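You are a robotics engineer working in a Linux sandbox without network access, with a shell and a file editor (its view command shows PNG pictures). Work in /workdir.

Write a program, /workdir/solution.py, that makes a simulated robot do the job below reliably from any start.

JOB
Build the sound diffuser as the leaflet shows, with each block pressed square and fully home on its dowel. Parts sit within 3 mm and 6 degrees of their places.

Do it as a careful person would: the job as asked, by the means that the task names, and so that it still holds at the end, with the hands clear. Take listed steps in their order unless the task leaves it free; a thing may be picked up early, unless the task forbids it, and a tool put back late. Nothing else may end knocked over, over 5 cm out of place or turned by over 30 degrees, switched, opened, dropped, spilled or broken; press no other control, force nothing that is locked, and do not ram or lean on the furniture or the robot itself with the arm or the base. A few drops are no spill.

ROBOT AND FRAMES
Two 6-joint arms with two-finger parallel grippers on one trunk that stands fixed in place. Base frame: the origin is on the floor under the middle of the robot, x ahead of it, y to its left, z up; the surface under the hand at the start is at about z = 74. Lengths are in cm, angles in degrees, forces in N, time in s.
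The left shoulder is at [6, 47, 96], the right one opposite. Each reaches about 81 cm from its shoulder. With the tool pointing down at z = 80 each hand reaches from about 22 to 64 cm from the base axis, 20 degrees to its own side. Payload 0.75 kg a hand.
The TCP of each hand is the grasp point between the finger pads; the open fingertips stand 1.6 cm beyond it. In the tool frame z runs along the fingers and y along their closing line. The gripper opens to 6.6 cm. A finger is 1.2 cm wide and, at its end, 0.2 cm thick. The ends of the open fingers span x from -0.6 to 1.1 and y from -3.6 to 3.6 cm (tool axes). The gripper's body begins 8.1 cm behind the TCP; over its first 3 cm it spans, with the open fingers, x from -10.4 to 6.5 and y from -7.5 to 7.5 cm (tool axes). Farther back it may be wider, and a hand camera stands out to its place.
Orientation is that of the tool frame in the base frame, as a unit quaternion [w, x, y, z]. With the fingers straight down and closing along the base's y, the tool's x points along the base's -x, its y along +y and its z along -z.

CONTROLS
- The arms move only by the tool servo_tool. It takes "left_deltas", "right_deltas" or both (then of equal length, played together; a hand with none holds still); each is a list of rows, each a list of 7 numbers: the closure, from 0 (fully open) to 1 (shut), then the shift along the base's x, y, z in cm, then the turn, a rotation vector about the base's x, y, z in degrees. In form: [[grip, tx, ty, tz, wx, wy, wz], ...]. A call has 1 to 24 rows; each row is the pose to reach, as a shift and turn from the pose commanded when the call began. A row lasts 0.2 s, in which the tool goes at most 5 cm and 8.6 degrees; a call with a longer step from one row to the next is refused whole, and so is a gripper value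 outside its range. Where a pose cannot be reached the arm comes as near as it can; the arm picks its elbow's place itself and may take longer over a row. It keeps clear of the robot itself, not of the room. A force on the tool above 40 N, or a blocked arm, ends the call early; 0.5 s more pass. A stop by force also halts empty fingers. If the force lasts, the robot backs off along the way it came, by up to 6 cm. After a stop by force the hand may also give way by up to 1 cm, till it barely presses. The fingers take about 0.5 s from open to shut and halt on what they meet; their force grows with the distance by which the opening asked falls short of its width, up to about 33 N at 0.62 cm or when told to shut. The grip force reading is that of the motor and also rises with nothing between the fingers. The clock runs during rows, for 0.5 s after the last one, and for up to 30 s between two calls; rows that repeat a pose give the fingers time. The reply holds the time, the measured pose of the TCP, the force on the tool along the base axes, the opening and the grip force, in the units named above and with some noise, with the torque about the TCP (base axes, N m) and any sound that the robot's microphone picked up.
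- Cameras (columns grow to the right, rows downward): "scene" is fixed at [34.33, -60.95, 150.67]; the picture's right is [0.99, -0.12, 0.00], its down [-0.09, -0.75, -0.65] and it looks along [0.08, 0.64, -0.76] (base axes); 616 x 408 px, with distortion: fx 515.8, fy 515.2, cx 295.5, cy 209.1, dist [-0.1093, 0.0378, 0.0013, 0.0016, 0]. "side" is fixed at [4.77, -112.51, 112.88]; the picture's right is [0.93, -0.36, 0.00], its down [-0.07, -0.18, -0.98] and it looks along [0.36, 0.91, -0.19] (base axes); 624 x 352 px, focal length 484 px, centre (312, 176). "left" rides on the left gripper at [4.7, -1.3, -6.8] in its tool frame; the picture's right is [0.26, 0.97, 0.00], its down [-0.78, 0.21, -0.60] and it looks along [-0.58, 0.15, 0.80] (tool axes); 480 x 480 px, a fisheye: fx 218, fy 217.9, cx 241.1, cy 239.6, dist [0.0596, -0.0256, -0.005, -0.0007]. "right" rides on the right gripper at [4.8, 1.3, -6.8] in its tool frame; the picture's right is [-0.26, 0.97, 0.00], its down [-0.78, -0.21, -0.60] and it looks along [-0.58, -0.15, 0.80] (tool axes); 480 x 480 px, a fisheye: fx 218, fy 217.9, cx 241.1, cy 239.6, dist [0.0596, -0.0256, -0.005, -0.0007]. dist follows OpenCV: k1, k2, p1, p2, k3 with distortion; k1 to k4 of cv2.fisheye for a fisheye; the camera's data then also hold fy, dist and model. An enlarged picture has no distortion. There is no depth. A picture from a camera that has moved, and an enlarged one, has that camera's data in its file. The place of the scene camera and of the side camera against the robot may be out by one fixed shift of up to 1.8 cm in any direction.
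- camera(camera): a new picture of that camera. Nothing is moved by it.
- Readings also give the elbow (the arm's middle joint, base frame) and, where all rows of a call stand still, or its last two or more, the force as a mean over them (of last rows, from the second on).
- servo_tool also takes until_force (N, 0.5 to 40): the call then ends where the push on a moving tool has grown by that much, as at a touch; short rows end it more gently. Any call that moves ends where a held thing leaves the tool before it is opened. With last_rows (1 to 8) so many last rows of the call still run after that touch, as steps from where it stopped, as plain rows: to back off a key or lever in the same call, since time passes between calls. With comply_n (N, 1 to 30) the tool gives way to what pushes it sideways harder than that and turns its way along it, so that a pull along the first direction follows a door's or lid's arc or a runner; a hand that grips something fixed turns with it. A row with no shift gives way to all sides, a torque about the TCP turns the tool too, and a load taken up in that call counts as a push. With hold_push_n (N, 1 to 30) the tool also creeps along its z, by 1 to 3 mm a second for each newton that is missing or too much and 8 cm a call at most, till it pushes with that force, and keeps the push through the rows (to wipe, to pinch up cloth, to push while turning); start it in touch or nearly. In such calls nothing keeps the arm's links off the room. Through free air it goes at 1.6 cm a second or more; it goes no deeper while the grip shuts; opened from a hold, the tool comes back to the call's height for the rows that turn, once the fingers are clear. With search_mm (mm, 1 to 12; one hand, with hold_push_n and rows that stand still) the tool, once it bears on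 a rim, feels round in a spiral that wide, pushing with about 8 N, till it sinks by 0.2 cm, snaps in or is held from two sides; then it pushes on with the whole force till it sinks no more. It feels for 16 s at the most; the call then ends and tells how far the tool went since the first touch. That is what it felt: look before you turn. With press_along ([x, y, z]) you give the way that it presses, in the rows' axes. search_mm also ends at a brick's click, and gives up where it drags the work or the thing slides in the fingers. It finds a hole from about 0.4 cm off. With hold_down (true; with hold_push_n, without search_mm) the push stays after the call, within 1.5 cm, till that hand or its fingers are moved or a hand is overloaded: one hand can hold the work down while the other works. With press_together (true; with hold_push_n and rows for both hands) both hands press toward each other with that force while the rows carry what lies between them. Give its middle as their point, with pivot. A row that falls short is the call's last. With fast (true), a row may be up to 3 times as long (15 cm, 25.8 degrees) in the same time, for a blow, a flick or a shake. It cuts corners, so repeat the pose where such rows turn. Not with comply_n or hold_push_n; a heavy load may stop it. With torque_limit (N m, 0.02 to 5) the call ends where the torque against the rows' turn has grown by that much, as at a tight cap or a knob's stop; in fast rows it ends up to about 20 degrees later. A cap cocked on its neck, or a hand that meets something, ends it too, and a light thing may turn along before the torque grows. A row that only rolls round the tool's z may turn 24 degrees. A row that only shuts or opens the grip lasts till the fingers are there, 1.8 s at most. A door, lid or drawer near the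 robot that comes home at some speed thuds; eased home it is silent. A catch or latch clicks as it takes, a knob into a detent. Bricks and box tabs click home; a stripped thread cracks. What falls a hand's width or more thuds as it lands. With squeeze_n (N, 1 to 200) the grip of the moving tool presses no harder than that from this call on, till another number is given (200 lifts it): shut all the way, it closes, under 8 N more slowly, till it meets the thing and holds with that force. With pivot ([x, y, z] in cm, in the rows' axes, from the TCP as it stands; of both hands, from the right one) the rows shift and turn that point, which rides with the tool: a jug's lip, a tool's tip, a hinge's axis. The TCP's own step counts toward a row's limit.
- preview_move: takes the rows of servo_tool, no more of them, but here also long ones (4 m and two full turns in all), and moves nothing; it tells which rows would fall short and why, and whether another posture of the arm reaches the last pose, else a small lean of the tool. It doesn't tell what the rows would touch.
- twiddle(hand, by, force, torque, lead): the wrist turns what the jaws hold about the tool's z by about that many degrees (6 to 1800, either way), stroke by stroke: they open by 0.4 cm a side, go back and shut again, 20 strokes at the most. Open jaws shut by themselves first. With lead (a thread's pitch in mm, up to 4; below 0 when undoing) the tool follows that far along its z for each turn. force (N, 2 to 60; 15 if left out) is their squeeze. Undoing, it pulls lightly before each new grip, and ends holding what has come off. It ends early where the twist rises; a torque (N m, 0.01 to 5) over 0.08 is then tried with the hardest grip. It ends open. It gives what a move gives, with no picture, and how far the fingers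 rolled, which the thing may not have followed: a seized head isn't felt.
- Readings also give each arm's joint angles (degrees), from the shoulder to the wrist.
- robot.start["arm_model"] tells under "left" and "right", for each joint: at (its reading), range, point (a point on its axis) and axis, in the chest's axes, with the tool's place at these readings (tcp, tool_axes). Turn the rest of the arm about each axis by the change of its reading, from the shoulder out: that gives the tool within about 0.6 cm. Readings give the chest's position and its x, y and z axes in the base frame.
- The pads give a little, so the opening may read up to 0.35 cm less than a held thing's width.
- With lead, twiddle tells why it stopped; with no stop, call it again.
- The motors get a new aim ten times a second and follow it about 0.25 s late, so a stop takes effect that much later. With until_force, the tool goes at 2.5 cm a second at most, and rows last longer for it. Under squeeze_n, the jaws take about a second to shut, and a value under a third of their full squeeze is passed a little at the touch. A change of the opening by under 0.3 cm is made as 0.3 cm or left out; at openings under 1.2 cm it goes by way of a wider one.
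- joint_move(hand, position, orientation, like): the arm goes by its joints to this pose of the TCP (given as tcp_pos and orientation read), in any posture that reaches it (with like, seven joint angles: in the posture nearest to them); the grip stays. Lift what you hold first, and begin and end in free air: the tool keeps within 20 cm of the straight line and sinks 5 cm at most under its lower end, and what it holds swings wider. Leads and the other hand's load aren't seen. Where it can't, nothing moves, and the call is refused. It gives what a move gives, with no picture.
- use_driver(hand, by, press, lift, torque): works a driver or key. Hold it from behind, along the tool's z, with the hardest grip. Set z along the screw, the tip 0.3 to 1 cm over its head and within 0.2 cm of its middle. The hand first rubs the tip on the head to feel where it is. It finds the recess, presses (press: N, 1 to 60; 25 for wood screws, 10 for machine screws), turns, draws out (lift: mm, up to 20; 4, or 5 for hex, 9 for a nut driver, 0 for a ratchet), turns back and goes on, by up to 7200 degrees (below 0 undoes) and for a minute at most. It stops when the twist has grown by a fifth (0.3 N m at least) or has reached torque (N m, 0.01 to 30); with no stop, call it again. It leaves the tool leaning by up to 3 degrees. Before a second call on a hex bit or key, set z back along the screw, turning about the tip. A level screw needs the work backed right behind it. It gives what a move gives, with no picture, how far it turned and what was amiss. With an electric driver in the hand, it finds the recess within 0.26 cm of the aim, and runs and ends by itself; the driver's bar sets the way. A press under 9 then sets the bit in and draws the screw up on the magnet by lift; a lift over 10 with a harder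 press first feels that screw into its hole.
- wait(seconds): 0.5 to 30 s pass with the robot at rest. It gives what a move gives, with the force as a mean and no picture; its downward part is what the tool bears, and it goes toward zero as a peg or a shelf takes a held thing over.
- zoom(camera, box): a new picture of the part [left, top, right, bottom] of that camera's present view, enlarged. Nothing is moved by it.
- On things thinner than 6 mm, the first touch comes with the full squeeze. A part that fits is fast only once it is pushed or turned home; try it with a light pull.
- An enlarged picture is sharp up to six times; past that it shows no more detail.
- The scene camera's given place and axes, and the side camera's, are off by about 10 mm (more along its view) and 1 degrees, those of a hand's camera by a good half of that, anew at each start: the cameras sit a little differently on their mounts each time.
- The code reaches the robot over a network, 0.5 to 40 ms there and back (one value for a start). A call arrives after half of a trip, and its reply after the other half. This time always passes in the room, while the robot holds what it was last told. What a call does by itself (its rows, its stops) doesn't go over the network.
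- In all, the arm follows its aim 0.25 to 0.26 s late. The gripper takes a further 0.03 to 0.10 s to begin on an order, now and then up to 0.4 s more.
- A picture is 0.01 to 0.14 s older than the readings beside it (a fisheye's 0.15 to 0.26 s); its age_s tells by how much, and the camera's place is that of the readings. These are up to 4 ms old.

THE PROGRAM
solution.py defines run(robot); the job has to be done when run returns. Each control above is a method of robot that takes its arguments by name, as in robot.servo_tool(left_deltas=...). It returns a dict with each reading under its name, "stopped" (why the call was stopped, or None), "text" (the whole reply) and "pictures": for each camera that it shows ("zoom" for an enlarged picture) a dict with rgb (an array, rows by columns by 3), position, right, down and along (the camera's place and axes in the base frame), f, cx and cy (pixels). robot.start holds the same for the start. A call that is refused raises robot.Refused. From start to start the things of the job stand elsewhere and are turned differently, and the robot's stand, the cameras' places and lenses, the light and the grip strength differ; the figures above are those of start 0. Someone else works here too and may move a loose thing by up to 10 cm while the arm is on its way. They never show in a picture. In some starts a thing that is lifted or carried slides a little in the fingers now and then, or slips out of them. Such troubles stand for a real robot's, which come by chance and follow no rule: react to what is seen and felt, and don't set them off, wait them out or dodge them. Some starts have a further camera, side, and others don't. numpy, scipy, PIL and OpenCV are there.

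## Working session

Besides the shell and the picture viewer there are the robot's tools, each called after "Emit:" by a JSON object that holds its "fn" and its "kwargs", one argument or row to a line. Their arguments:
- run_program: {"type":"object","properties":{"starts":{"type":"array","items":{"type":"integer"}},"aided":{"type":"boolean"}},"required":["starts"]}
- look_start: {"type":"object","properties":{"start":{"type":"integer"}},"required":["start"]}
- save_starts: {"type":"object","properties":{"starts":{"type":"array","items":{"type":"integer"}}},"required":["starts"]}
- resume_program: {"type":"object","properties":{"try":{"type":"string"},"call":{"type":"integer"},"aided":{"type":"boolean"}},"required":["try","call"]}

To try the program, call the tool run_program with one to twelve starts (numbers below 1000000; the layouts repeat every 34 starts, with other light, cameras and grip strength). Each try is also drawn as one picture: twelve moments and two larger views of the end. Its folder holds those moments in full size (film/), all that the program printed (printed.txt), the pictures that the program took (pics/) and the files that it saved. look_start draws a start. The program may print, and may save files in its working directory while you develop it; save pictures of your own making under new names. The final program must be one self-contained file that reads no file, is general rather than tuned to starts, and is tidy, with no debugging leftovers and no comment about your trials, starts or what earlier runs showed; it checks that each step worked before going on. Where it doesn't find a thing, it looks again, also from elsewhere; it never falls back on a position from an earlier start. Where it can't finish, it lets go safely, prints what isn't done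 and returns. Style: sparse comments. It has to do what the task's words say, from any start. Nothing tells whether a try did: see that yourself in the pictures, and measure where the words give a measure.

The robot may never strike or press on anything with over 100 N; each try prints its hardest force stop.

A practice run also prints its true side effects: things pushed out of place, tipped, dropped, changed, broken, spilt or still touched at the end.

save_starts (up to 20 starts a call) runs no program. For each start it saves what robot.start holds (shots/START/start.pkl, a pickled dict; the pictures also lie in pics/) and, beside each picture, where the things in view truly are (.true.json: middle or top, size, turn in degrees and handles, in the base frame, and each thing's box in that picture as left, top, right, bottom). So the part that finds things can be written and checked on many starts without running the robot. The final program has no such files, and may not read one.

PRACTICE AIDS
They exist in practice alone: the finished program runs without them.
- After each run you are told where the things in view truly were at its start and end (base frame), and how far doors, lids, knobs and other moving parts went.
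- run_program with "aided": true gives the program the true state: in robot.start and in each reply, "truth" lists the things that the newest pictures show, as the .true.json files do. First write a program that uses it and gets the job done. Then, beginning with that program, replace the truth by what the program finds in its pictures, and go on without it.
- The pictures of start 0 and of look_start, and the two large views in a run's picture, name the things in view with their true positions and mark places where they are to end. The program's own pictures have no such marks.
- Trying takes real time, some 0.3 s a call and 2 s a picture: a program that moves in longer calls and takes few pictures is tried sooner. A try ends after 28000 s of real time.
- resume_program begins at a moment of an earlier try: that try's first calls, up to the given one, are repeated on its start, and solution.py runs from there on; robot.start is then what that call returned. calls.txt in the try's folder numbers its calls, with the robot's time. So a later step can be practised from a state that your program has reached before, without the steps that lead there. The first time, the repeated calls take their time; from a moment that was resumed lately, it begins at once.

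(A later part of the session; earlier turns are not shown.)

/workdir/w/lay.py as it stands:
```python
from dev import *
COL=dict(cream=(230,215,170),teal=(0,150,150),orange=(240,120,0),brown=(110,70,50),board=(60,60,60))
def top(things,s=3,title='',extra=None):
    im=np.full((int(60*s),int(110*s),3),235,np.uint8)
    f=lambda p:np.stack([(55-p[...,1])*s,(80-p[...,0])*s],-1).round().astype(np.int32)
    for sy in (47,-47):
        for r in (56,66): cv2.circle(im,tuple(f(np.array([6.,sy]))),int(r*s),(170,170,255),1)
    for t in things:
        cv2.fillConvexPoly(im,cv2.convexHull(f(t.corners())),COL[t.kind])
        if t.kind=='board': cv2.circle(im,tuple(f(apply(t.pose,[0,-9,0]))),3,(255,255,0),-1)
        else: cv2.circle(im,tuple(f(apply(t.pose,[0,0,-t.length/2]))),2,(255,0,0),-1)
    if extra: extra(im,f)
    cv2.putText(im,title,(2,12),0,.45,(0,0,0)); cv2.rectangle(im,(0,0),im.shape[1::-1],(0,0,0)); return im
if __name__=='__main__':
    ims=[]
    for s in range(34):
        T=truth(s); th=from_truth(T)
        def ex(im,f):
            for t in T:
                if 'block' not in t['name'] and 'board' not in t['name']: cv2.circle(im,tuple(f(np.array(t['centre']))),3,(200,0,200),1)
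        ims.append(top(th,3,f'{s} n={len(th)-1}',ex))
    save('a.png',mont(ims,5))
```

```bash
cd /workdir; cat src/e_plan.py
```

```text
# ---------------------------------------------------------------- planning

STEEPEST = np.cos(np.radians(61))
SPINS = frame(rz(90.0 * np.arange(4)))
# From a shoulder to a cell, within which a block can be lifted over its neighbours and lowered with ease.
COMFORT = {"cream": 60.0, "teal": 59.5, "orange": 58.0, "brown": 56.0}


class Terrain:
    """The height of all that a hand or its load may meet."""
    STEP = 0.25
    GRID = ground(STEP, 0.0)

    def __init__(self, things, backdrop):
        self.layers = {0: np.float32(np.maximum(TABLE, TABLE + 2.0 * (self.GRID[..., 0] - backdrop)))}
        boxes = [box for thing in things for box in thing.boxes()]
        for board in [t for t in things if t.kind == "board"]:
            half = np.array([DOWEL_RADIUS, DOWEL_RADIUS, DOWEL_TOP / 2])
            boxes += [(board.pose @ frame(origin=d + half[2] * EZ), half) for d in board.dowels]
        for pose, half in boxes:
            rows, columns = self.index(apply(pose, CORNERS * half))
            patch = np.s_[rows.min():rows.max() + 1, columns.min():columns.max() + 1]
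            start, run = apply(inverse(pose), self.GRID[patch]), np.where(np.abs(pose[2, :3]) < 1e-9, 1e-9, pose[2, :3])
            a, b = (-half - start) / run, (half - start) / run
            enter, leave = np.minimum(a, b).max(-1), np.maximum(a, b).min(-1)
            self.layers[0][patch] = np.maximum(self.layers[0][patch], leave * (enter < leave))

    @classmethod
    def index(cls, points):
        return tuple(np.clip((points[..., k] - cls.GRID[0, 0, k]) / cls.STEP + 0.5, 0, cls.GRID.shape[k] - 1).astype(int)
                     for k in (0, 1))

    @classmethod
    def footprint(cls, corners, margin=0.0):
        mask = np.zeros(cls.GRID.shape[:2], np.uint8)
        cv2.fillConvexPoly(mask, cv2.convexHull(np.int32(np.column_stack(cls.index(corners)[::-1]))), 1)
        return cls.grown(mask, margin)

    @classmethod
    def grown(cls, layer, radius):
        return cv2.dilate(layer, cv2.getStructuringElement(cv2.MORPH_ELLIPSE, (2 * round(radius / cls.STEP) + 1,) * 2))

    def clearance(self, poses, points, *radii):
        """For each radius: how far the points of each pose stay above all that lies within it."""
        out = np.zeros((len(radii), len(poses)))
        for first in range(0, len(poses), 4000):
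            world = carried(poses[first:first + 4000], points)
            index = self.index(world)
            for k, radius in enumerate(radii):
                if radius not in self.layers:
                    self.layers[radius] = self.grown(self.layers[0], radius)
                out[k, first:first + 4000] = (world[..., 2] - self.layers[radius][index]).min(-1)
        return out


def carried(poses, points):
    """The points as each of the poses places them."""
    rows = np.float32(poses[:, :3]).reshape(-1, 4) @ np.float32(np.c_[points, np.ones(len(points))]).T
    return rows.reshape(len(poses), 3, -1).transpose(0, 2, 1)


def lattice(half, counts):
    return np.array(list(itertools.product(*[np.linspace(-h, h, n) for h, n in zip(half, counts)])))


def finger_points(opening):
    out = []
    for z in (1.7, 0.8, -0.2, -1.5, -3.4, -5.3):
        half, inner, outer = (np.interp(-z, -FINGER[:, 0], column) for column in FINGER.T[1:])
        out += [[x, side * (opening / 2 + y), z] for side in (-1, 1) for x in (-half, half) for y in (inner, outer)]
    return np.array(out)


BODY_POINTS = np.vstack([middle + lattice(half, (2, 2 + 2 * (half[1] > 5), 2)) for middle, half in BODY])


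def hand_points(arm):
    points = [BODY_POINTS, finger_points(arm.gap)]
    if arm.load:
        points.append(apply(arm.load.local, lattice(arm.load.half, (3, 3, 5))))
    return np.vstack(points)


def hold_cost(arm, tools, terrain, opening=PINCH, rise=4.0, caution=0.0):
    """How awkward it is to have the hand at each pose and to leave it upward; infinite if that can't be."""
    cost = np.full(len(tools), np.inf)
    use = np.flatnonzero(norm(tools[:, :3, 3] - HAND * tools[:, :3, 2] - arm.base) < UPPER + FOREARM + 1)
    joints = np.stack([arm.solve(shifted(tools[use], h * EZ)) for h in (0, rise)])
    spare = np.minimum(joints - LOW, HIGH - joints).min(0)
    keep = spare.min(-1) > 0.5 + 8 * caution
    use, spare = use[keep], spare[keep]
    tight, easy = terrain.clearance(tools[use], finger_points(opening + 4 * caution), 0.25, 0.75)
    close, far = terrain.clearance(tools[use], BODY_POINTS, 1.0, 2.5)
    tilt = np.degrees(np.arccos(np.clip(-tools[use, 2, 2], -1, 1)))
    value = (0.6 * (np.clip(1 - spare / 14, 0, 1) ** 2).sum(-1) + 0.25 * (tilt / 45) ** 3
             + 0.3 * np.clip(0.8 - easy, 0, 1) + 0.3 * np.clip(1 - far / 2, 0, 1))
    cost[use] = np.where((tight > 0.25 + caution) & (close > 0.6 + 2 * caution), value, np.inf)
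    return cost


def grasp_frames(lean, spot, twist=np.eye(3)):
    """The tool in a block's frame: fingers leaning from its axis by lean, the pads at spot."""
    turn = ry(180 - lean) @ twist
    return frame(turn, spot - PAD * turn[..., 2])


def grasp_classes(kind):
    """Rows of lean and of the pads' place along the block."""
    reach = LENGTH[kind] / 2 - 1.2
    shares = (0.0, 0.5, 1.0) if reach > 1 else (1.0,)
    return np.unique([(lean, share * reach * end + 0.0) for lean in range(-180, 180, 15) for share in shares
                      for end in (-1, 1) if end * np.cos(np.radians(lean)) > -0.01], axis=0)


def strain(kind, tools, poses):
    """The cost of the block's weight twisting it in the fingers."""
    lever = norm((tools[..., :3, 3] + PAD * tools[..., :3, 2] - poses[..., :3, 3])[..., :2])
    return 0.5 * (lever * LENGTH[kind] / 42) ** 2


def seat_pose(board, kind, cell):
    return board.pose @ frame(origin=cell_centre(cell) + (FLOOR + LENGTH[kind] / 2) * EZ)


def skyline(world, cell):
    """How far above its seat a block has to be to pass over what stands round the cell."""
    near = [b.length for b in world.seated() if np.abs(np.subtract(b.cell, cell)).max() == 1]
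    return max(near + [DOWEL_TOP - FLOOR])


class Plan:
    """The cheapest chains of regrasps that bring a block of one kind to one of the cells or, with none, out of the way."""

    def __init__(self, world, kind, cells, reserved=None, without=()):
        self.world, self.kind, self.cells = world, kind, cells
        self.things = [t for t in world.things() if t not in without]
        self.terrain = Terrain(self.things, world.backdrop)
        self.classes = grasp_classes(kind)
        self.grasps = grasp_frames(self.classes[:, 0], self.classes[:, 1:] * EZ)
        self.places, self.place_cost = self.free_places(reserved)
        tables = {arm: self.costs(arm, self.places, self.grasps, 0.1).min(1) for arm in world.arms}
        seats = {arm: self.seat_costs(arm, self.grasps).min((0, 1), initial=np.inf) for arm in world.arms}
        self.onward = np.full(len(self.places), np.inf) if cells else self.parking_costs(tables)
        for _ in range(5):
            rest = (self.place_cost + self.onward)[:, None]
            self.held = {arm: np.minimum(seats[arm], (tables[arm] + rest).min(0, initial=np.inf)) for arm in tables}
            if cells:
                self.onward = 1 + np.min([(tables[arm] + self.held[arm]).min(1) for arm in tables], axis=0)

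    def free_places(self, reserved):
        half = np.array([SIDE, SIDE, LENGTH[self.kind]]) / 2
        spots = ground(3.0).reshape(-1, 3) + np.r_[self.world.dice.uniform(-1.5, 1.5, 2), 0]
        spots = spots[np.min([norm(spots[:, :2] - arm.base[:2]) for arm in self.world.arms], axis=0) < 61]
        yaws = np.arange(0, 360, 30) + self.world.dice.uniform(0, 30)
        turns = np.concatenate([rz(yaws[:3]), rz(yaws) @ ry(90)])
        blocked = self.world.cluttered() | (0 if reserved is None else reserved)
        spots = spots[blocked[Terrain.index(spots)] == 0]
        places = frame(turns, spots[:, None] + (np.abs(turns[:, 2]) @ half)[:, None] * EZ).reshape(-1, 4, 4)
        points = lattice(half, (3, 3, 2 + int(half[2])))
        places = places[~Terrain.grown(blocked, 1.25)[Terrain.index(carried(places, points))].any(1)]
        crowded = self.terrain.clearance(places, points, 1.25, 2.5, 4.0) < -0.5
        cost = 0.15 * crowded[1] + 0.1 * crowded[2] + 0.004 * norm(places[:, :3, 3] - self.world.board.pose[:3, 3])
        return places[~crowded[0]], cost[~crowded[0]]

    def parking_costs(self, tables):
        """Prefers low blocks that the arm nearest to the board's goal takes up again with ease."""
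        arm = min(tables, key=lambda a: norm(a.base[:2] - self.world.goal[:2]))
        useful = np.abs(self.classes[:, 0]) < 50
        height = self.places[:, 2, 3] - TABLE
        return 0.5 * np.minimum(tables[arm][:, useful].min(1), 2) + 0.2 * height

    def costs(self, arm, poses, grasps, caution=0.0, rise=4.0):
        """For each pose of the block, quarter turn about its axis and grasp."""
        options = (SPINS[:, None] @ grasps).reshape(-1, 4, 4)
        rising = np.einsum("pj,gjk->pgk", poses[:, 2, :3], options[:, :3, 1:3])
        near = norm(poses[:, :2, 3] - arm.base[:2]) < 75
        pose, option = np.nonzero((rising[..., 1] < -STEEPEST) & (np.abs(rising[..., 0]) < 0.6) & near[:, None])
        tools, cost = poses[pose] @ options[option], np.full(rising.shape[:2], np.inf)
        cost[pose, option] = hold_cost(arm, tools, self.terrain, PINCH, rise, caution) + strain(self.kind, tools, poses[pose])
        return cost.reshape(len(poses), 4, len(grasps))

    def seat_costs(self, arm, grasps):
        """For each cell, quarter turn and grasp; the camera sees best from a little below the fingers' line."""
        lean = np.degrees(np.arctan2(grasps[:, 0, 2], -grasps[:, 2, 2]) * np.sign(grasps[:, 1, 1]))
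        depth = LENGTH[self.kind] / 2 - (grasps[:, 2, 3] + PAD * grasps[:, 2, 2])
        extra = np.where(np.abs(lean - 12) < 38, 0.3 * ((lean - 12) / 18) ** 2 + 0.25 * np.maximum(depth - 1.5, 0), np.inf)
        seats = [self.costs(arm, seat_pose(self.world.board, self.kind, c)[None], grasps, 0, skyline(self.world, c) + 1.5)[0]
                 for c in self.cells]
        return np.reshape(seats, (len(seats), 4, len(grasps))) + extra

    def destination(self, arm):
        """For the block in the hand: the cost, the pose to bring it to and the cell, if that is its seat."""
        grasp = inverse(arm.load.local)[None]
        options = [(np.inf, None, None)]
        if len(self.places):
            rest = self.place_cost + np.minimum(self.onward, 20)
            cost = self.costs(arm, self.places, grasp)[..., 0] + rest[:, None]
            place, spin = np.unravel_index(cost.argmin(), cost.shape)
            options.append((cost.min(), self.places[place] @ SPINS[spin], None))
        if self.cells and arm.load.hole_odds >= SURE:
            cost = self.seat_costs(arm, grasp)[..., 0]
            cell, spin = np.unravel_index(cost.argmin(), cost.shape)
            options.append((cost.min(), seat_pose(self.world.board, self.kind, self.cells[cell]) @ SPINS[spin], self.cells[cell]))
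        return min(options, key=lambda o: o[0])

    def pickup(self, block, arms=None):
        """The best way to take up a block: its cost, the arm, the tool in the block's frame and the opening."""
        terrain = Terrain(self.things + [block], self.world.backdrop)
        best = (np.inf, None, None, None)
        for crooked in (False, True):
            angles = (0, -14, 14, -27, 27) if crooked else (0,)
            variants = np.array(list(itertools.product(range(len(self.classes)), (0, 0.5, 1.0), angles, angles)))
            classes, back, tip, twist = variants[:, 0].astype(int), *variants.T[1:]
            lean, along = self.classes[classes].T
            spot = np.clip(along[:, None] * EZ - back[:, None] * ry(180 - lean)[..., 2], 0.9 - block.half, block.half - 0.9)
            askew = np.hypot(tip, twist)
            extra = 0.15 * back + np.where(askew > 32, np.inf, (askew > 0) * 1.3 + (askew / 20) ** 2)
            grasps = (SPINS[:, None] @ grasp_frames(lean, spot, rx(tip) @ rz(twist))).reshape(-1, 4, 4)
            tools, opening = block.pose @ grasps, OPEN if crooked else PINCH
            for arm in arms or self.world.arms:
                cost = np.tile(self.held[arm][classes] + extra, 4) + strain(self.kind, tools, block.pose)
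                use = np.flatnonzero((cost < best[0]) & (tools[:, 2, 2] < -STEEPEST) & (np.abs(tools[:, 2, 1]) < 0.6))
                cost = cost[use] + hold_cost(arm, tools[use], terrain, opening)
                cost += 0.0006 * np.abs(arm.solve(tools[use]) - arm.joints).max(-1, initial=0)
                cost += [sum(1.5 * (norm(t[:3] - f[:3]).sum() < 3) for f in block.failures) for t in tools[use]]
                if cost.min(initial=np.inf) < best[0]:
                    best = (cost.min(), arm, grasps[use[cost.argmin()]], opening)
            if best[0] < 4:
                break
        return best


def board_slide(world, cells):
    """The shift that brings the cells within easy reach, or None if there is no need for one."""
    board, blocks = world.board, world.loose()
    shifts = np.array([(x, y, 0) for x in np.arange(-27, 10, 1.0) for y in np.arange(-25, 26, 1.0)])
    still = norm(shifts).argmin()
    middles = apply(board.pose, [cell_centre(c) for c in cells]) + shifts[:, None]
    excess = np.array([norm(middles[..., :2] - arm.base[:2]) for arm in world.arms]) - [COMFORT[PLAN[r][c]] for r, c in cells]
    cost = 1.5 * np.maximum(excess.min(0), 0).max(1)
    outline = carried(shifted(board.pose, shifts), lattice([OUTER + 1.2, OUTER + 1.2, 0], (16, 16, 1)))
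    cost += 0.4 * np.maximum(world.cluttered()[Terrain.index(outline)].sum(1) - 4, 0) + 20 * (outline[..., 0].min(1) < 24.5)
    if cost[still] < 2.5:
        return None
    for k, arm in enumerate(world.arms):
        for kind in STEPS:
            own = sum(b.kind == kind and norm(b.pose[:2, 3] - world.arms[1 - k].base[:2]) > 64 for b in blocks)
            served = (excess[k] < 2) @ np.array([PLAN[r][c] == kind for r, c in cells], float)
            cost += 0.4 * np.maximum(own - served, 0)
    ways = unit(board.dowels[norm(board.dowels) > 5] @ board.pose[:3, :3].T)
    cost += 0.06 * norm(shifts) * (1 + 3 * np.arccos(np.clip(unit(shifts) @ ways.T, -1, 1)).min(1))
    order = np.argsort(cost)[:80]
    cost = cost[order] + [0.8 * len(in_the_way(world, shifts[k])) for k in order]
    return shifts[order[cost.argmin()]] if order[cost.argmin()] != still else None


def swept(board, shift, margin):
    return Terrain.footprint(np.vstack([board.corners(), board.corners() + shift]), margin)


def in_the_way(world, shift):
    area = swept(world.board, shift, 1.0)
    return [b for b in world.loose() if area[Terrain.index(apply(b.pose, lattice(b.half, (3, 3, 5))))].any()]


def board_handle(world, shift):
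    """The arm and tool pose for pulling the board along by a dowel that leads the way, or None."""
    terrain, best = Terrain(world.things(), world.backdrop), (np.inf, None)
    turns = (rz(np.arange(0, 360, 15.0))[:, None] @ ry(180 - np.array([-15, 0, 15, 30.0]))).reshape(-1, 3, 3)
    for cell in set(CELLS) - {b.cell for b in world.seated()}:
        offset = world.board.pose[:3, :3] @ cell_centre(cell)
        tools = frame(turns, world.board.pose[:3, 3] + offset + (DOWEL_TOP - 0.4) * EZ - (PAD + 0.2) * turns[..., 2])
        astray = 0.5 * norm(np.cross(offset, unit(shift))) - 0.3 * offset @ unit(shift)
        for arm in world.arms:
            cost = astray + hold_cost(arm, tools, terrain, 2.6)
            cost[~(arm.reaches(shifted(tools, shift), 3) & arm.reaches(shifted(tools, shift + 4 * EZ), 3))] = np.inf
            if cost.min() < best[0]:
                best = (cost.min(), (arm, tools[cost.argmin()]))
    return best[1]


def route(arm, goal, terrain):
    """A path of postures to the goal, raised at the shoulder as far as the terrain asks."""
    share = np.linspace(0, 1, 41)[:, None]
    direct, points = arm.joints + share * (goal - arm.joints), hand_points(arm)
    ends = terrain.clearance(arm.forward(direct[[0, -1]]), points, 1.5)[0]
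    wanted, best = min(1.5, ends.min() - 0.2), (-np.inf, None)
    for lift in (0, 2, 4, 6, 9, 12, 16, 20, 25):
        for ramp in (3, 8, 40):
            path = direct - lift * np.minimum(ramp * np.minimum(share, 1 - share), 1) * np.eye(6)[1]
            dense = path[:-1] + np.linspace(0, 1, 4)[1:, None, None] * np.diff(path, axis=0)
            clear = terrain.clearance(arm.forward(dense.reshape(-1, 6)), points, 1.5).min()
            if clear >= wanted:
                return path[1:]
            best = max(best, (clear, path[1:]), key=lambda b: b[0])
    return best[1]
```

```bash
cd /workdir; cat src/f_job.py; cat src/x_log.py
```

```text
# ---------------------------------------------------------------- the job

# Places to look from: x, y toward the arm's side, z, outward tilt and roll.
VANTAGE = ((46, 10, 100, 15, 140), (57, 22, 98, 35, 150), (45, 32, 98, 10, 80), (40, 16, 102, 0, 40),
           (36, 28, 96, -15, -10), (52, 20, 95, 38, -80), (44, 4, 96, 22, -145))


class Job:
    def __init__(self, robot):
        self.robot = robot
        self.arms = [Arm(robot, "right"), Arm(robot, "left")]
        self.world = Map(self.arms)
        self.active, self.searches, self.errand = None, 0, None

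    def pending(self):
        return [c for c in CELLS if c not in [b.cell for b in self.world.seated()]]

    def terrain(self):
        return Terrain(self.world.things(), self.world.backdrop)

    def build(self):
        for arm in self.arms:
            arm.anchor()
        self.park(self.arms[1])
        self.survey()
        for _ in range(150):
            try:
                if not self.pending() and self.inspect():
                    break
                if self.pending() and not self.advance():
                    break
            except (Halted, self.robot.Refused) as trouble:
                self.recover(trouble)

    def advance(self):
        """Takes the next step; False if there is none to take."""
        world, pending = self.world, self.pending()
        if self.active.load:
            return self.deliver(self.active)
        kind = min((PLAN[r][c] for r, c in pending), key=STEPS.index)
        cells = [(r, c) for r, c in pending if PLAN[r][c] == kind]
        blocks = [b for b in world.known(kind) if not b.cell]
        if world.board is None or world.board.trust < 0 or len(blocks) < len(cells):
            return self.search()
        shift = board_slide(world, pending)
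        if shift is not None and self.make_room(shift):
            return True
        plan = Plan(world, kind, cells)
        cost, block = min(((plan.pickup(b)[0], b) for b in blocks), key=lambda o: o[0])
        if cost < 9:
            return self.fetch(plan, block, (cells, None))
        return self.unblock(kind, cells, blocks, cost) or cost < np.inf and self.fetch(plan, block, (cells, None)) or self.search()

    # Moving about

    def use(self, arm):
        if self.active not in (None, arm):
            self.park(self.active)
        self.active = arm

    def park(self, arm):
        self.travel(arm, frame(pointing(10 * arm.sign, 0), [27, -42 * arm.sign, 104]))

    def headroom(self, arm, pose, terrain, least):
        """The pose raised till the hand and its load are clear of all round them, as far as the arm goes."""
        need = max(least, 1.5 - terrain.clearance(pose[None], hand_points(arm), 1.75)[0, 0])
        options = shifted(pose, np.linspace(need, 0, 12)[:, None] * EZ)
        return options[np.argmax(arm.reaches(options))]

    def rise(self, arm, least=0.0):
        pose = self.headroom(arm, arm.pose, self.terrain(), least)
        if pose[2, 3] > arm.pose[2, 3] + 0.3:
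            arm.line(pose, 0.5)

    def travel(self, arm, pose):
        self.rise(arm)
        arm.anchor()
        arm.follow(route(arm, np.clip(arm.solve(pose), LOW, HIGH), self.terrain()), 0.8 if arm.load else 1.0)

    def hover(self, arm, pose, least):
        self.travel(arm, self.headroom(arm, pose, self.terrain(), least))
        return self.world.look(arm)

    # Looking

    def survey(self):
        for arm in self.arms:
            for vantage in VANTAGE:
                self.view_from(arm, *vantage)
        things = [t for t in self.world.things() if t.trust > 0.9]
        self.world.backdrop = max([60.0] + [t.corners()[:, 0].max() + 1.5 for t in things])

    def view_from(self, arm, x, y, z, tilt, roll):
        self.use(arm)
        arm.grip(OPEN)
        point = np.array([x, -y * arm.sign, z])
        self.hover(arm, frame(pointing(heading(point - arm.base), tilt, roll * arm.sign), point), 0)

    def complete(self):
        world = self.world
        return world.board is not None and world.board.trust > 0.9 and all(len(world.known(k)) >= COUNT[k] for k in STEPS)

    def search(self):
        """Looks round from new places till all is found; False when that has been tried often enough."""
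        self.searches += 1
        for arm in sorted(self.arms, key=lambda a: a is not self.active):
            for vantage in VANTAGE:
                self.view_from(arm, *(vantage + self.world.dice.uniform(-1, 1, 5) * [4, 6, 2, 5, 12]))
                if self.complete():
                    return self.searches < 12
        return self.searches < 6

    def inspect(self):
        return True

    # Making room

    def make_room(self, shift):
        """Moves a block out of the board's way or, with the way clear, slides the board."""
        world = self.world
        world.goal = world.board.pose[:3, 3] + shift
        reserved = swept(world.board, shift, 1.5) | swept(Board(shifted(world.board.pose, shift)), 0, 3.0) | self.handover()
        if self.put_aside(in_the_way(world, shift), reserved):
            return True
        handle = board_handle(world, shift)
        if handle:
            self.slide(*handle, shift)
        return bool(handle)

    def handover(self):
        """The part of the table that both arms reach."""
        return np.uint8(np.max([norm(Terrain.GRID[..., :2] - arm.base[:2]) for arm in self.arms], axis=0) < 64)

    def put_aside(self, blocks, reserved):
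        plans = {kind: Plan(self.world, kind, [], reserved) for kind in {b.kind for b in blocks}}
        cost, block = min([(plans[b.kind].pickup(b)[0], b) for b in blocks] + [(np.inf, None)], key=lambda o: o[0])
        return cost < np.inf and self.fetch(plans[block.kind], block, ([], reserved))

    def unblock(self, kind, cells, blocks, present):
        """Puts aside a block that keeps the wanted ones from being taken or handed over."""
        world, zone = self.world, self.handover()
        world.goal = world.board.pose[:3, 3]
        others = [b for b in world.loose() if b not in blocks]
        crowding = [b for b in others if min(norm(b.pose[:3, 3] - t.pose[:3, 3]) for t in blocks) < 15]
        for group in [[b] for b in crowding] + [[b for b in others if zone[Terrain.index(b.corners())].any()], crowding]:
            plan = Plan(world, kind, cells, without=group)
            cost, block = min(((plan.pickup(b)[0], b) for b in blocks), key=lambda o: o[0])
            reserved = zone | swept(world.board, 0, 3.0) | Terrain.footprint(block.corners(), 8.0)
            if cost < present - 2 and self.put_aside(group, reserved):
                return True
        return False

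    def slide(self, arm, tool, shift):
        board = self.world.board
        self.use(arm)
        arm.grip(2.6)
        grasp, before = inverse(board.pose) @ tool, board.pose
        self.hover(arm, tool, 6.0)
        if norm(between(before, board.pose)[:3]) > 1.5:
            raise Halted("the board is somewhere else")
        arm.line(shifted(board.pose @ grasp, 2.0 * EZ), 0.4)
        self.world.look(arm)
        self.descend(arm, board.pose @ grasp)
        arm.grip(0)
        if abs(arm.gap - 2 * DOWEL_RADIUS) > 0.25:
            raise Halted("the dowel is not between the fingers")
        start, before = arm.pose, board.pose
        try:
            arm.line(shifted(start, shift), 0.3, False)
        finally:
            board.pose, board.trust = shifted(before, (arm.pose - start)[:3, 3] * [1, 1, 0]), -0.5
        arm.grip(2.6)
        self.rise(arm, 5.0)
        self.view_board(arm)

    def view_board(self, arm):
        for roll, offset in ((140, (-3, 2)), (60, (-7, 5))):
            x, y, _ = self.world.board.pose[:3, 3]
            self.view_from(arm, x + offset[0], -y * arm.sign + offset[1], 97, 15, roll)

    # Handling blocks

    def descend(self, arm, pose):
        arm.line(pose, 0.3)
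        if arm.pose[2, 3] > pose[2, 3] + 0.45:
            raise Halted("the hand met something on its way down")

    def fetch(self, plan, block, errand):
        world = self.world
        _, arm, grasp, opening = plan.pickup(block)
        self.use(arm)
        arm.grip(opening)
        before, tool = block.pose, block.pose @ grasp
        view = self.hover(arm, tool, 5.5)
        moved = between(before, block.pose)
        if block not in world.blocks or norm(moved[:3]) > 0.5 or norm(moved[3:]) > 5:
            return True
        block.failures.append(tool)
        if view.support[block][1] < 0.6:
            raise Halted("the block does not show where it should")
        arm.line(shifted(block.pose @ grasp, 2.5 * EZ), 0.4)
        view = world.look(arm)
        if block not in world.blocks or view.support[block][0] > 15 and view.support[block][1] < 0.45:
            raise Halted("the block is gone")
        if block.pose[:3, 2] @ before[:3, 2] < 0:
            block.failures.pop()
            return True
        self.descend(arm, block.pose @ grasp)
        arm.grip(0)
        if not arm.holds():
            world.loosen(block, resting(1, 10))
            raise Halted("the block is not between the fingers")
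        world.forget(block)
        block.ride(arm)
        block.local, block.failures = squared(block.local), []
        arm.load, self.errand = block, errand
        self.rise(arm, 3.0)
        world.look(arm)
        return True

    def deliver(self, arm):
        block = arm.load
        cost, pose, cell = Plan(self.world, block.kind, *self.errand).destination(arm)
        if cost == np.inf:
            cost, pose, cell = Plan(self.world, block.kind, self.errand[0] or [CELLS[0]]).destination(arm)
        if cost == np.inf:
            return False
        if cell:
            self.seat(arm, inverse(self.world.board.pose) @ pose, cell)
        else:
            self.place(arm, pose)
        return True

    def still_held(self, arm, grasp):
        change = between(grasp, arm.load.local)
        return norm(change[:3]) < 0.4 and norm(change[3:]) < 4

    def place(self, arm, pose):
        block, grasp = arm.load, arm.load.local
        self.hover(arm, pose @ inverse(grasp), 2.5)
        if not self.still_held(arm, grasp) or self.terrain().clearance(pose[None], lattice(block.half, (3, 3, 5)), 0.5) < -0.5:
            return
        self.descend(arm, shifted(pose, -0.1 * EZ) @ inverse(block.local))
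        self.release(arm, None)
        block.pose = frame(pose[:3, :3], [*block.pose[:2, 3], pose[2, 3]])
        block.trust = 1.5
        self.world.loosen(block, resting(0.25, 2))
        self.rise(arm, 5.0)
        self.world.look(arm)

    def release(self, arm, carrier):
        block, arm.load = arm.load, None
        block.ride(carrier)
        arm.grip(PINCH)

    def seat(self, arm, home, cell):
        """Lowers the block past its neighbours onto its dowel and presses it home; home is in the board's frame."""
        world, block, board = self.world, arm.load, self.world.board
        grasp, before = block.local, board.pose

        def goal(height, offset=(0, 0)):
            return board.pose @ shifted(home, [*offset, height]) @ inverse(block.local)

        def error():
            return between(home, inverse(board.pose) @ block.pose)

        self.hover(arm, goal(0), skyline(world, cell) + 2.0)
        if not self.still_held(arm, grasp) or norm(between(before, board.pose)[:3]) > 1:
            return
        for level, offset in self.levels(cell):
            for attempt in range(6):
                arm.line(goal(level + 0.6, offset), 0.3)
                if attempt or level == skyline(world, cell) or not offset.any():
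                    world.look(arm)
                aim = offset + (attempt > 1) * 0.15 * rz(110.0 * attempt)[:2, 0]
                arm.settle(goal(level + 0.3, aim), apply(block.local, -block.half * EZ), 0.08)
                arm.line(goal(level - 0.85, aim), 0.2, False)
                if error()[2] < level - 0.4:
                    break
                world.look(arm)
            else:
                raise Halted("the block does not go down")
        arm.line(goal(0.1), 0.2, False)
        for force in (16, 22, 28, 32):
            arm.press(goal(0), force)
            arm.press(goal(0), 3)
            world.look(arm)
            if error()[2] < 0.15:
                break
        else:
            raise Halted("the block does not go home")
        yaw = error()[5]
        self.release(arm, board)
        block.local, block.cell, block.trust = frame(rz(yaw) @ home[:3, :3], home[:3, 3]), cell, 2.5
        self.rise(arm, 4.0)
        world.look(arm)

    def levels(self, cell):
        """The heights at which a block passes its neighbours' tops and the dowel's, each with a shift away from them."""
        away = {}
        for other in self.world.seated():
            step = (cell_centre(cell) - cell_centre(other.cell))[:2] / PITCH
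            if norm(step) < 1.5:
                away[other.length] = away.get(other.length, 0) + step / norm(step) ** 4
        return [(h, 0.16 * np.clip(2 * away[h], -1, 1)) for h in sorted(away, reverse=True)] + [(DOWEL_TOP - FLOOR, np.zeros(2))]

    def recover(self, trouble):
        arm = self.active
        try:
            if arm.load and not arm.holds():
                self.world.drop(arm.load)
                arm.load = None
            if not arm.load and arm.opening == 0:
                arm.grip(min(OPEN, max(arm.gap + 1.2, 2.6)))
            self.rise(arm, 3.0)
            self.world.look(arm)
        except (Halted, self.robot.Refused):
            pass

    def finish(self):
        self.park(self.active)


def squared(local):
    """The pose in the tool frame that a block takes once the pads lie flat on two of its sides."""
    sides = np.vstack([local[:3, :2].T, -local[:3, :2].T])
    side = sides[sides[:, 1].argmax()]
    turn = rot(unit(np.cross(side, EY)) * np.degrees(np.arccos(min(side[1], 1))))
    middle = turn @ (local[:3, 3] - PAD * EZ) + PAD * EZ
    return frame(turn @ local[:3, :3], middle * [1, 0, 1])


def run(robot):
    job = Job(robot)
    job.build()
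    job.finish()
    if job.pending():
        print("Not done: no block is seated in", ", ".join(f"row {r + 1} column {c + 1}" for r, c in job.pending()))


# ---- development logging
import pickle, time, traceback
np.set_printoptions(precision=2, suppress=True, linewidth=250)
OUT = open('out.txt', 'w'); S = dict(t=0, n=0, calls=0, truth=None, looks=[])
def P(*a): print('%4.0f' % S['t'], *a, file=OUT, flush=True)
def drawn(view, s=1):
    im = np.clip(255 * (view.rgb / 255) ** .8, 0, 255).astype(np.uint8)
    if hasattr(view, 'trace'):
        Q, g, w = view.trace.residuals(view.things, 1.5); U = view.project(Q).round().astype(int)
        for u, ww in zip(U, w): cv2.circle(im, (int(u[0]), int(u[1])), 1, (0, 255, 0) if ww > .15 else (255, 255, 0) if ww > .03 else (255, 0, 0), -1)
    return im
class Spy:
    def __init__(s, r): s.r = r; s.start = r.start; s.Refused = r.Refused
    def __getattr__(s, n):
        def f(**k):
            o = getattr(s.r, n)(**k); S['calls'] += 1; S['t'] = o.get('clock', S['t'])
            if n == 'camera': S['truth'] = o.get('truth')
            for l in o.get('text', '').split('\n'):
                if 'sound' in l or 'thud' in l or 'click' in l: P('   SOUND', l[:150])
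            return o
        return f
def name(b): return '%s(%.1f,%.1f,%.1f)' % (b.kind, *b.pose[:3, 3])
def wrap_(cls, n, before=None, after=None):
    f = getattr(cls, n)
    def g(*a, **k):
        if before: before(*a)
        r = f(*a, **k)
        if after: after(r, *a)
        return r
    setattr(cls, n, g)
tilt_ = lambda t: '%.0f' % np.degrees(np.arccos(np.clip(-t[2, 2], -1, 1)))
def after_look(v, W, a):
    S['n'] += 1; im = drawn(v); txt = ''
    if a.load:
        pose = v.pose; v.pose = a.lens_pose()
        for e in a.load.edges: cv2.polylines(im, [v.project(apply(a.load.local, np.linspace(e[0], e[1], 6))).round().astype(np.int32)], False, (255, 0, 255), 1)
        v.pose = pose; txt = ' load %.2f %s' % (a.load.seen, between(S.get('grasp', a.load.local), a.load.local)[[0, 2, 4]]); S['grasp'] = a.load.local
        if 'home' in S: txt += ' err %s' % between(S['home'], inverse(W.board.pose) @ a.load.pose)
    else: S.pop('grasp', 0)
    cv2.imwrite('v%03d.jpg' % S['n'], im[..., ::-1], [1, 88])
    n, sup = np.array(list(v.support.values()) or [[0, 0]]).T
    low = [name(t) + '%.1f' % s[1] for t, s in v.support.items() if s[0] > 20 and s[1] < .6]
    sl = between(inverse(a.slack) @ a.pose, a.pose)
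    P('   v%03d c%d %s n%d sup %.2f/%d slack %.2f/%.2f' % (S['n'], S['calls'], a.side[0], len(W.blocks), n @ sup / max(1, n.sum()), n.sum(), norm(sl[:3]), norm(sl[3:])) + txt, *low)
    S['looks'].append(dict(n=S['n'], call=S['calls'], side=a.side, joints=a.joints, gap=a.gap, error=a.error, pose=v.pose, grey=a.grey, truth=S['truth'], board=W.board and W.board.pose, blocks=[(b.kind, b.pose, b.cell, b.trust, b.hole_odds, b is a.load) for b in W.blocks]))
wrap_(Map, 'look', None, after_look)
wrap_(Map, 'drop', lambda W, b: b.trust > -.01 and b.carrier is None or P('   drop', name(b)))
def before_fetch(J, plan, b, er):
    c, a, g, o = plan.pickup(b); P('FETCH', '' if er[0] else 'aside', a.side, name(b), 'cost %.1f tilt %s open %.1f hole %.1f' % (c, tilt_(b.pose @ g), o, b.hole_odds), 'q', a.solve(b.pose @ g).round())
wrap_(Job, 'fetch', before_fetch)
wrap_(Job, 'place', lambda J, a, p: P('PLACE', 'up' if p[2, 2] > .9 else 'lying', p[:2, 3], 'tilt', tilt_(p @ inverse(a.load.local))))
def before_seat(J, a, h, c): S['home'] = h; P('SEAT', c, a.side, 'tilt', tilt_(h @ inverse(a.load.local)), 'q', a.solve(J.world.board.pose @ h @ inverse(a.load.local)).round())
wrap_(Job, 'seat', before_seat, lambda r, *a: S.pop('home', 0))
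wrap_(Job, 'slide', lambda J, a, t, s: P('SLIDE', a.side, s, 'tilt', tilt_(t), 'from', J.world.board.pose[:2, 3], heading(J.world.board.pose[:3, 0])), lambda r, J, *a: P('   board', J.world.board.pose[:2, 3], heading(J.world.board.pose[:3, 0])))
wrap_(Job, 'search', lambda J: P('SEARCH', {k: len(J.world.known(k)) for k in STEPS}))
wrap_(Job, 'unblock', lambda J, *a: P('UNBLOCK', a[0], a[-1]))
wrap_(Job, 'recover', lambda J, t: (P('TROUBLE', t, 'gap', J.active.gap, J.active.force), S.pop('home', 0)))
wrap_(Job, 'survey', None, lambda r, J: P('SURVEYED', J.world.backdrop, [(b.kind[:2], round(b.trust, 1), round(b.hole_odds, 1)) for b in J.world.blocks]))
def after_line(r, a, pose, pace=.5, learn=True):
    if not learn or pace <= .3:
        e = between(S['home'], inverse(S['J'].world.board.pose) @ a.load.pose) if 'home' in S and a.load else None
        P('      line miss', between(pose, a.pose)[:3], *(['at', e[:3]] if e is not None else []))
wrap_(Arm, 'line', None, after_line)
wrap_(Arm, 'press', None, lambda r, a, p, f: P('      press', f, 'F', a.force, 'miss', between(p, a.pose)))
wrap_(Arm, 'grip', None, lambda r, a, o: o or P('      gap', a.gap))
wrap_(Job, 'build', lambda J: S.update(J=J))
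run0 = run
def run(robot):
    try: run0(Spy(robot))
    except Exception: P(traceback.format_exc()); raise
    finally:
        P('END cpu %.0f' % time.process_time(), 'pending', S['J'].pending()); pickle.dump(S['looks'], open('looks.pkl', 'wb'))
```

```bash
cd /workdir; cat w/mock.py; cat w/tab.py; cat w/rep.py; cat w/dev.py; cat w/seatstat.py
```

```text
from dev import *
from lay import top
class R:
    class Refused(Exception): pass
def run_layout(s,verbose=False):
    r=R(); r.start=load(s); T=from_truth(truth(s)); TT=truth(s); log=[]; stats=dict(t=0,minc=9)
    J=Job(r); W=J.world
    plug=[t for t in TT if t['name']=='green plug'][0]['centre']
    g=ground(.5); bare=(g[...,0]>plug[0]-13)&(g[...,1]<plug[1]-1.5)&(np.abs(g[...,1]-(plug[1]-62.5))>.6)&(g[...,1]>plug[1]-78)&(g[...,0]<70)
    def survey():
        W.board,W.blocks=T[0],T[1:]
        for t in T: t.trust=2.5; t.hole_odds=5
        W.surface[:]=bare; J.active=J.arms[0]; W.backdrop=max([60.0]+[t.corners()[:,0].max()+1.5 for t in T])
    J.survey=survey
    class V:
        @property
        def support(s): return {t:(50,1.) for t in W.things()}
    def look(a):
        if W.board: W.board.trust=2.5
        return V()
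    W.look=look
    for a in J.arms:
        def follow(path,pace=1,learn=True,a=a):
            if ((path<LOW-.5)|(path>HIGH+.5)).any(): log.append('LIMIT %s'%np.flatnonzero(((path<LOW-.5)|(path>HIGH+.5)).any(0)))
            if len(path)>20 and W.board:
                c=J.terrain().clearance(a.forward(path),hand_points(a),.5).min()
                if c<.7: log.append('CLOSE %.1f'%c)
            P=a.forward(np.vstack([a.joints,path])); tr=Rotation.from_matrix(P[1:,:3,:3]@P[:-1,:3,:3].transpose(0,2,1)).magnitude()
            stats['t']+=1.3+.23*np.maximum(norm(np.diff(P[:,:3,3],axis=0))/3.6,np.degrees(tr)/6.5).sum()/pace
            a.joints=np.clip(path[-1],LOW,HIGH)
        def grip(o,a=a): a.gap=o if o else .76 if a.opening<3 else 3.9; a.opening=o; stats['t']+=1.4
        def press(p,f,a=a): a.joints=a.solve(p); stats['t']+=1.5
        a.follow=follow; a.grip=grip; a.anchor=lambda:0; a.press=press
    f0,p0,s0,d0,u0=J.fetch,J.place,J.seat,J.slide,J.unblock
    tilt=lambda t:'%.0f'%np.degrees(np.arccos(-t[2,2]))
    frames=[top(T,2.5,str(s))]
    def fetch(plan,b,er):
        c,a,g,o=plan.pickup(b); log.append('|%s%s%s(%d,%d)c%.1f t%s%s'%('' if er[0] else 'park ',a.side[0].upper(),b.kind[:2],*b.pose[:2,3],c,tilt(b.pose@g),' X' if o>6 else '')); return f0(plan,b,er)
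    def place(a,p): log.append('>%s(%d,%d)t%s'%('up' if p[2,2]>.9 else 'ly',*p[:2,3],tilt(p@inverse(a.load.local)))); p0(a,p)
    def seat(a,h,c): log.append('>S%d%d t%s'%(*c,tilt(h@inverse(a.load.local)))); s0(a,h,c)
    def slide(a,t,sh): log.append('|SLIDE %s %s'%(a.side[0],sh[:2])); d0(a,t,sh); frames.append(top(W.things(),2.5,''))
    def unblock(*k): log.append('|UNBLOCK'); return u0(*k)
    def search(): log.append('|SEARCH'); J.searches+=1; return J.searches<2
    def recover(t): log.append('TROUBLE %s'%t); raise t
    J.fetch,J.place,J.seat,J.slide,J.unblock,J.search,J.recover=fetch,place,seat,slide,unblock,search,recover
    t0=time.time(); J.build(); txt=' '.join(log)
    print(s,'left',len(J.pending()),'moves',txt.count('>'),'park',txt.count('park'),'crooked',txt.count(' X'),'unblock',txt.count('UNB'),'limit',txt.count('LIMIT'),'close',txt.count('CLOSE'),'sim %.0f cpu %.0f'%(stats['t'],time.time()-t0),[l for l in log if 'SLIDE' in l],flush=True)
    if verbose or J.pending(): print('  ',txt)
    frames.append(top(W.things(),2.5,'end')); return frames
if __name__=='__main__':
    v='-v' in sys.argv
    for s in [int(x) for x in sys.argv[1:] if x!='-v']: save(f'm{s}.png',mont(run_layout(s,v)[:3],3))
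from rep import *
out=[]
for run in sys.argv[1:]:
    L=looks(run); W=Map([]) if 0 else Map.__new__(Map); W.arms=[]; W.lost=[]; W.surface=np.zeros((2,)+GRID.shape[:2])
    for n in range(2,15):
        if n==8: continue
        T=things_of(L[n]); W.see_table(view_of(L[n]),[b for t in T for b in t.boxes()])
    W.board,W.blocks=T[0],T[1:]
    for t in T: t.trust=2
    W.stake_out(); print(W.bounds)
    out.append(np.dstack([W.usable*255,(W.surface[0]>0)*160+(W.surface[0]==0)*60,(W.surface[1]>0)*200]).astype(np.uint8)[::-1,::-1])
save('a.png',mont(out,2))
from dev import *
import json
def looks(run):
    L=pickle.load(open(f'/workdir/runs/{run}/looks.pkl','rb'))
    files=[f for f in sorted(glob.glob(f'/workdir/runs/{run}/pics/*.png'),key=lambda f:int(os.path.basename(f).split('_')[0])) if ('_left' in f or '_right' in f) and '/000_' not in f]
    for l,f in zip(L,files): l['file']=f; assert l['side'] in f
    return {l['n']:l for l in L}
def pic(f):
    d=json.load(open(f[:-3]+'json')); d['rgb']=cv2.imread(f)[...,::-1].copy(); return d
def masked(v,l,margin=5):
    a=Arm.__new__(Arm); sg=1 if l['side']=='right' else -1
    tool=tool_pose(l['joints']+l['error'][:6],np.array([6,-47*sg,96.])+l['error'][6:9])
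    v.pose=inverse(tool)@l['pose']
    pieces=[np.vstack(p) for f in finger_sections(l['gap']) for p in zip(f,f[1:])]
    for p in pieces+[BODY[0,0]+CORNERS*BODY[0,1]*[1,.2,1]+y*EY for y in range(-6,7,3)]: v.cover(v.clear,p,0,margin)
    v.pose=l['pose']; return v
def view_of(l):
    v=masked(View(pic(l['file'])),l); v.classify(l['grey']); return v
def things_of(l):
    B=Board(l['board']); out=[B]
    for k,p,c,t,h,held in l['blocks']:
        if not held: out.append(Block(k,p))
    return out
if __name__=='__main__':
    L=looks(sys.argv[1]); x,y=np.meshgrid(np.arange(95,15,-.125),np.arange(80,-80,-.125),indexing='ij'); P=np.stack([x,y,0*x+74],-1)
    best=np.full(x.shape,1e9); im=np.zeros(x.shape+(3,))
    for n in range(1,15):
        v=view_of(L[n]); px=v.project(P); d=np.where(v.is_clear(px),norm(P-v.pose[:3,3]),1e9); m=d<best; im[m]=v.pick(v.rgb,px)[m]; best=np.minimum(best,d)
    im=np.uint8(255*(im/255)**.7).copy()
    for X in range(20,95,10): cv2.line(im,(0,(95-X)*8),(1280,(95-X)*8),(255,255,255)); cv2.putText(im,str(X),(2,(95-X)*8-2),0,.4,(255,255,0))
    for Y in range(-70,80,10): cv2.line(im,((80-Y)*8,0),((80-Y)*8,640),(255,255,255)); cv2.putText(im,str(Y),((80-Y)*8+2,12),0,.4,(255,255,0))
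    save('a.png',im)
import sys,os,pickle,time,glob
SRC='/workdir/src/'
for _f in sorted(glob.glob(SRC+'[a-w]_*.py')): exec(compile(open(_f).read(),_f,'exec'))
from m import load,mont,save
from truth import truth
np.set_printoptions(precision=2,suppress=True,linewidth=200)
def from_truth(T):
    out=[]
    for t in T:
        if 'board' in t['name']: out.insert(0,Board(frame(rz(t['yaw']),[*t['centre'][:2],TABLE])@frame(origin=[0,.05,0])))
        elif 'block' in t['name']:
            out.append(Block(t['name'].split()[0],frame(rz(t['yaw'])@ry(t['tilt']),t['centre'])))
    return out
def draw(view,traces=(),things=None,s=2):
    im=cv2.resize(np.clip(255*(view.rgb/255)**.8,0,255).astype(np.uint8),None,fx=s,fy=s,interpolation=cv2.INTER_CUBIC)
    m=cv2.resize(view.clear,None,fx=s,fy=s,interpolation=cv2.INTER_NEAREST)==0
    im[m]=im[m]*0.8+np.array([0,0,50])
    for tr in traces:
        P,g,w=tr.residuals(things,1.5); U=(view.project(P)+.5)*s-.5
        for u,ww in zip(U,w): cv2.circle(im,tuple(int(x) for x in u.round()),1,(0,255,0) if ww>.15 else (255,255,0) if ww>.03 else (255,0,0),-1)
    return im
from dev import *
import re
for run in sys.argv[1:]:
    L={l['n']:l for l in pickle.load(open(f'/workdir/runs/{run}/looks.pkl','rb'))}
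    groups=[]
    for line in open(f'/workdir/runs/{run}/out.txt'):
        if 'SEAT' in line: groups.append([line[:30].strip()])
        m=re.search(r'v(\d+) .* err \[(.*?)\]',line)
        if m: groups[-1].append((int(m[1]),np.array(m[2].split(),float)))
    for g in groups:
        rows=[]
        for n,e in g[1:]:
            l=L[n]; b=[b for b in l['blocks'] if b[5]][0]
            T=[t for t in l['truth'] if t['name']==b[0]+' block']
            if not T: continue
            t=min(T,key=lambda t:norm(t['centre']-b[1][:3,3]))
            rows.append((n,e,np.array(t['centre']),t['tilt'],t['yaw'],l['board']))
        if len(rows)<2 or rows[-1][1][2]>.2: continue
        print(run,g[0])
        for n,e,c,ti,ya,B in rows[:-1]:
            if e[2]<1.5: print('   v%d'%n,'est',e[:3],'true',(c-rows[-1][2])@B[:3,:3],'tilt',ti,'yaw',ya-rows[-1][4])
        print('   home est',rows[-1][1],'z',rows[-1][2][2])
```

View /workdir/start0/pics/000_scene.png

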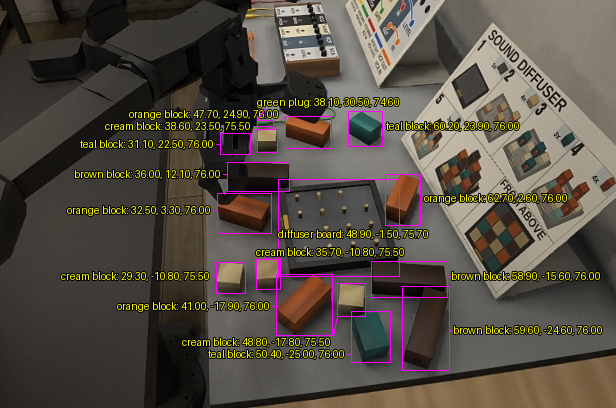

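```bash
cd /workdir/w; python rep.py 015_start8; cp a.png b.png; python tab.py 015_start0 015_start1 015_start8; cat lay.py m.py truth.py
```

```text
(np.float64(-58.25), np.float64(35.75), np.float64(68.56616757636324))
(np.float64(-53.25), np.float64(28.25), np.float64(70.7736008706953))
(np.float64(-58.0), np.float64(58.0), np.float64(72.9148218145345))
from dev import *
COL=dict(cream=(230,215,170),teal=(0,150,150),orange=(240,120,0),brown=(110,70,50),board=(60,60,60))
def top(things,s=3,title='',extra=None):
    im=np.full((int(60*s),int(110*s),3),235,np.uint8)
    f=lambda p:np.stack([(55-p[...,1])*s,(80-p[...,0])*s],-1).round().astype(np.int32)
    for sy in (47,-47):
        for r in (56,66): cv2.circle(im,tuple(f(np.array([6.,sy]))),int(r*s),(170,170,255),1)
    for t in things:
        cv2.fillConvexPoly(im,cv2.convexHull(f(t.corners())),COL[t.kind])
        if t.kind=='board': cv2.circle(im,tuple(f(apply(t.pose,[0,-9,0]))),3,(255,255,0),-1)
        else: cv2.circle(im,tuple(f(apply(t.pose,[0,0,-t.length/2]))),2,(255,0,0),-1)
    if extra: extra(im,f)
    cv2.putText(im,title,(2,12),0,.45,(0,0,0)); cv2.rectangle(im,(0,0),im.shape[1::-1],(0,0,0)); return im
if __name__=='__main__':
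    ims=[]
    for s in range(34):
        T=truth(s); th=from_truth(T)
        def ex(im,f):
            for t in T:
                if 'block' not in t['name'] and 'board' not in t['name']: cv2.circle(im,tuple(f(np.array(t['centre']))),3,(200,0,200),1)
        ims.append(top(th,3,f'{s} n={len(th)-1}',ex))
    save('a.png',mont(ims,5))
import pickle, numpy as np, cv2, sys
def load(s): return pickle.load(open(f'/workdir/shots/{s}/start.pkl','rb'))
def mont(ims,cols):
    h=max(i.shape[0] for i in ims); w=max(i.shape[1] for i in ims)
    rows=(len(ims)+cols-1)//cols
    o=np.zeros((rows*h,cols*w,3),np.uint8)
    for k,i in enumerate(ims):
        o[k//cols*h:k//cols*h+i.shape[0],k%cols*w:k%cols*w+i.shape[1]]=i
    return o
def save(n,rgb): cv2.imwrite(n,rgb[...,::-1])
def plot(series,w=320,h=220,title='',line=False):
    im=np.full((h,w,3),255,np.uint8); X=np.concatenate([s[0] for s in series]); Y=np.concatenate([s[1] for s in series])
    x0,x1,y0,y1=X.min(),X.max(),Y.min(),Y.max(); x1+=1e-6; y1+=1e-6
    f=lambda x,y:(int(10+(x-x0)/(x1-x0)*(w-20)),int(h-10-(y-y0)/(y1-y0)*(h-30)))
    cv2.line(im,f(0,y0),f(0,y1),(200,200,200)); cv2.line(im,f(x0,0),f(x1,0),(200,200,200))
    for s,c in zip(series,[(220,0,0),(0,0,220),(0,150,0),(0,0,0),(200,0,200),(0,180,180)]):
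        for x,y in zip(*s): cv2.circle(im,f(x,y),2,c,-1)
        if line: cv2.polylines(im,[np.array([f(x,y) for x,y in zip(*s)])],False,c)
    cv2.putText(im,f'{title} x{x0:.1f}..{x1:.1f} y{y0:.2f}..{y1:.2f}',(2,12),0,.42,(0,0,0)); cv2.rectangle(im,(0,0),(w-1,h-1),(0,0,0))
    return im
import json,glob
def truth(s):
    out=[]
    for f in sorted(glob.glob(f'/workdir/shots/{s}/pics/*.true.json')):
        for t in json.load(open(f))['things']:
            if not any(t['name']==o['name'] and t['centre']==o['centre'] for o in out): out.append(t)
    return out
if __name__=='__main__':
    from m import *
    for s in range(34):
        T=truth(s); d=load(s)
        b=[t for t in T if t['name']=='diffuser board'][0]
        from collections import Counter
        bl=[t for t in T if 'block' in t['name']]
        print(s,b['centre'],b['size'],b['yaw'],dict(Counter((t['name'][:3],t['tilt'],t['size'][2]) for t in bl)).values(), 'x',min(t['centre'][0] for t in bl),max(t['centre'][0] for t in bl),'y',min(t['centre'][1] for t in bl),max(t['centre'][1] for t in bl),list(d['pictures'])[3:],d['chest position'],d['arm_model']['left']['point'][1], set(t['name'] for t in T if 'block' not in t['name'])-{'diffuser board'})
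```

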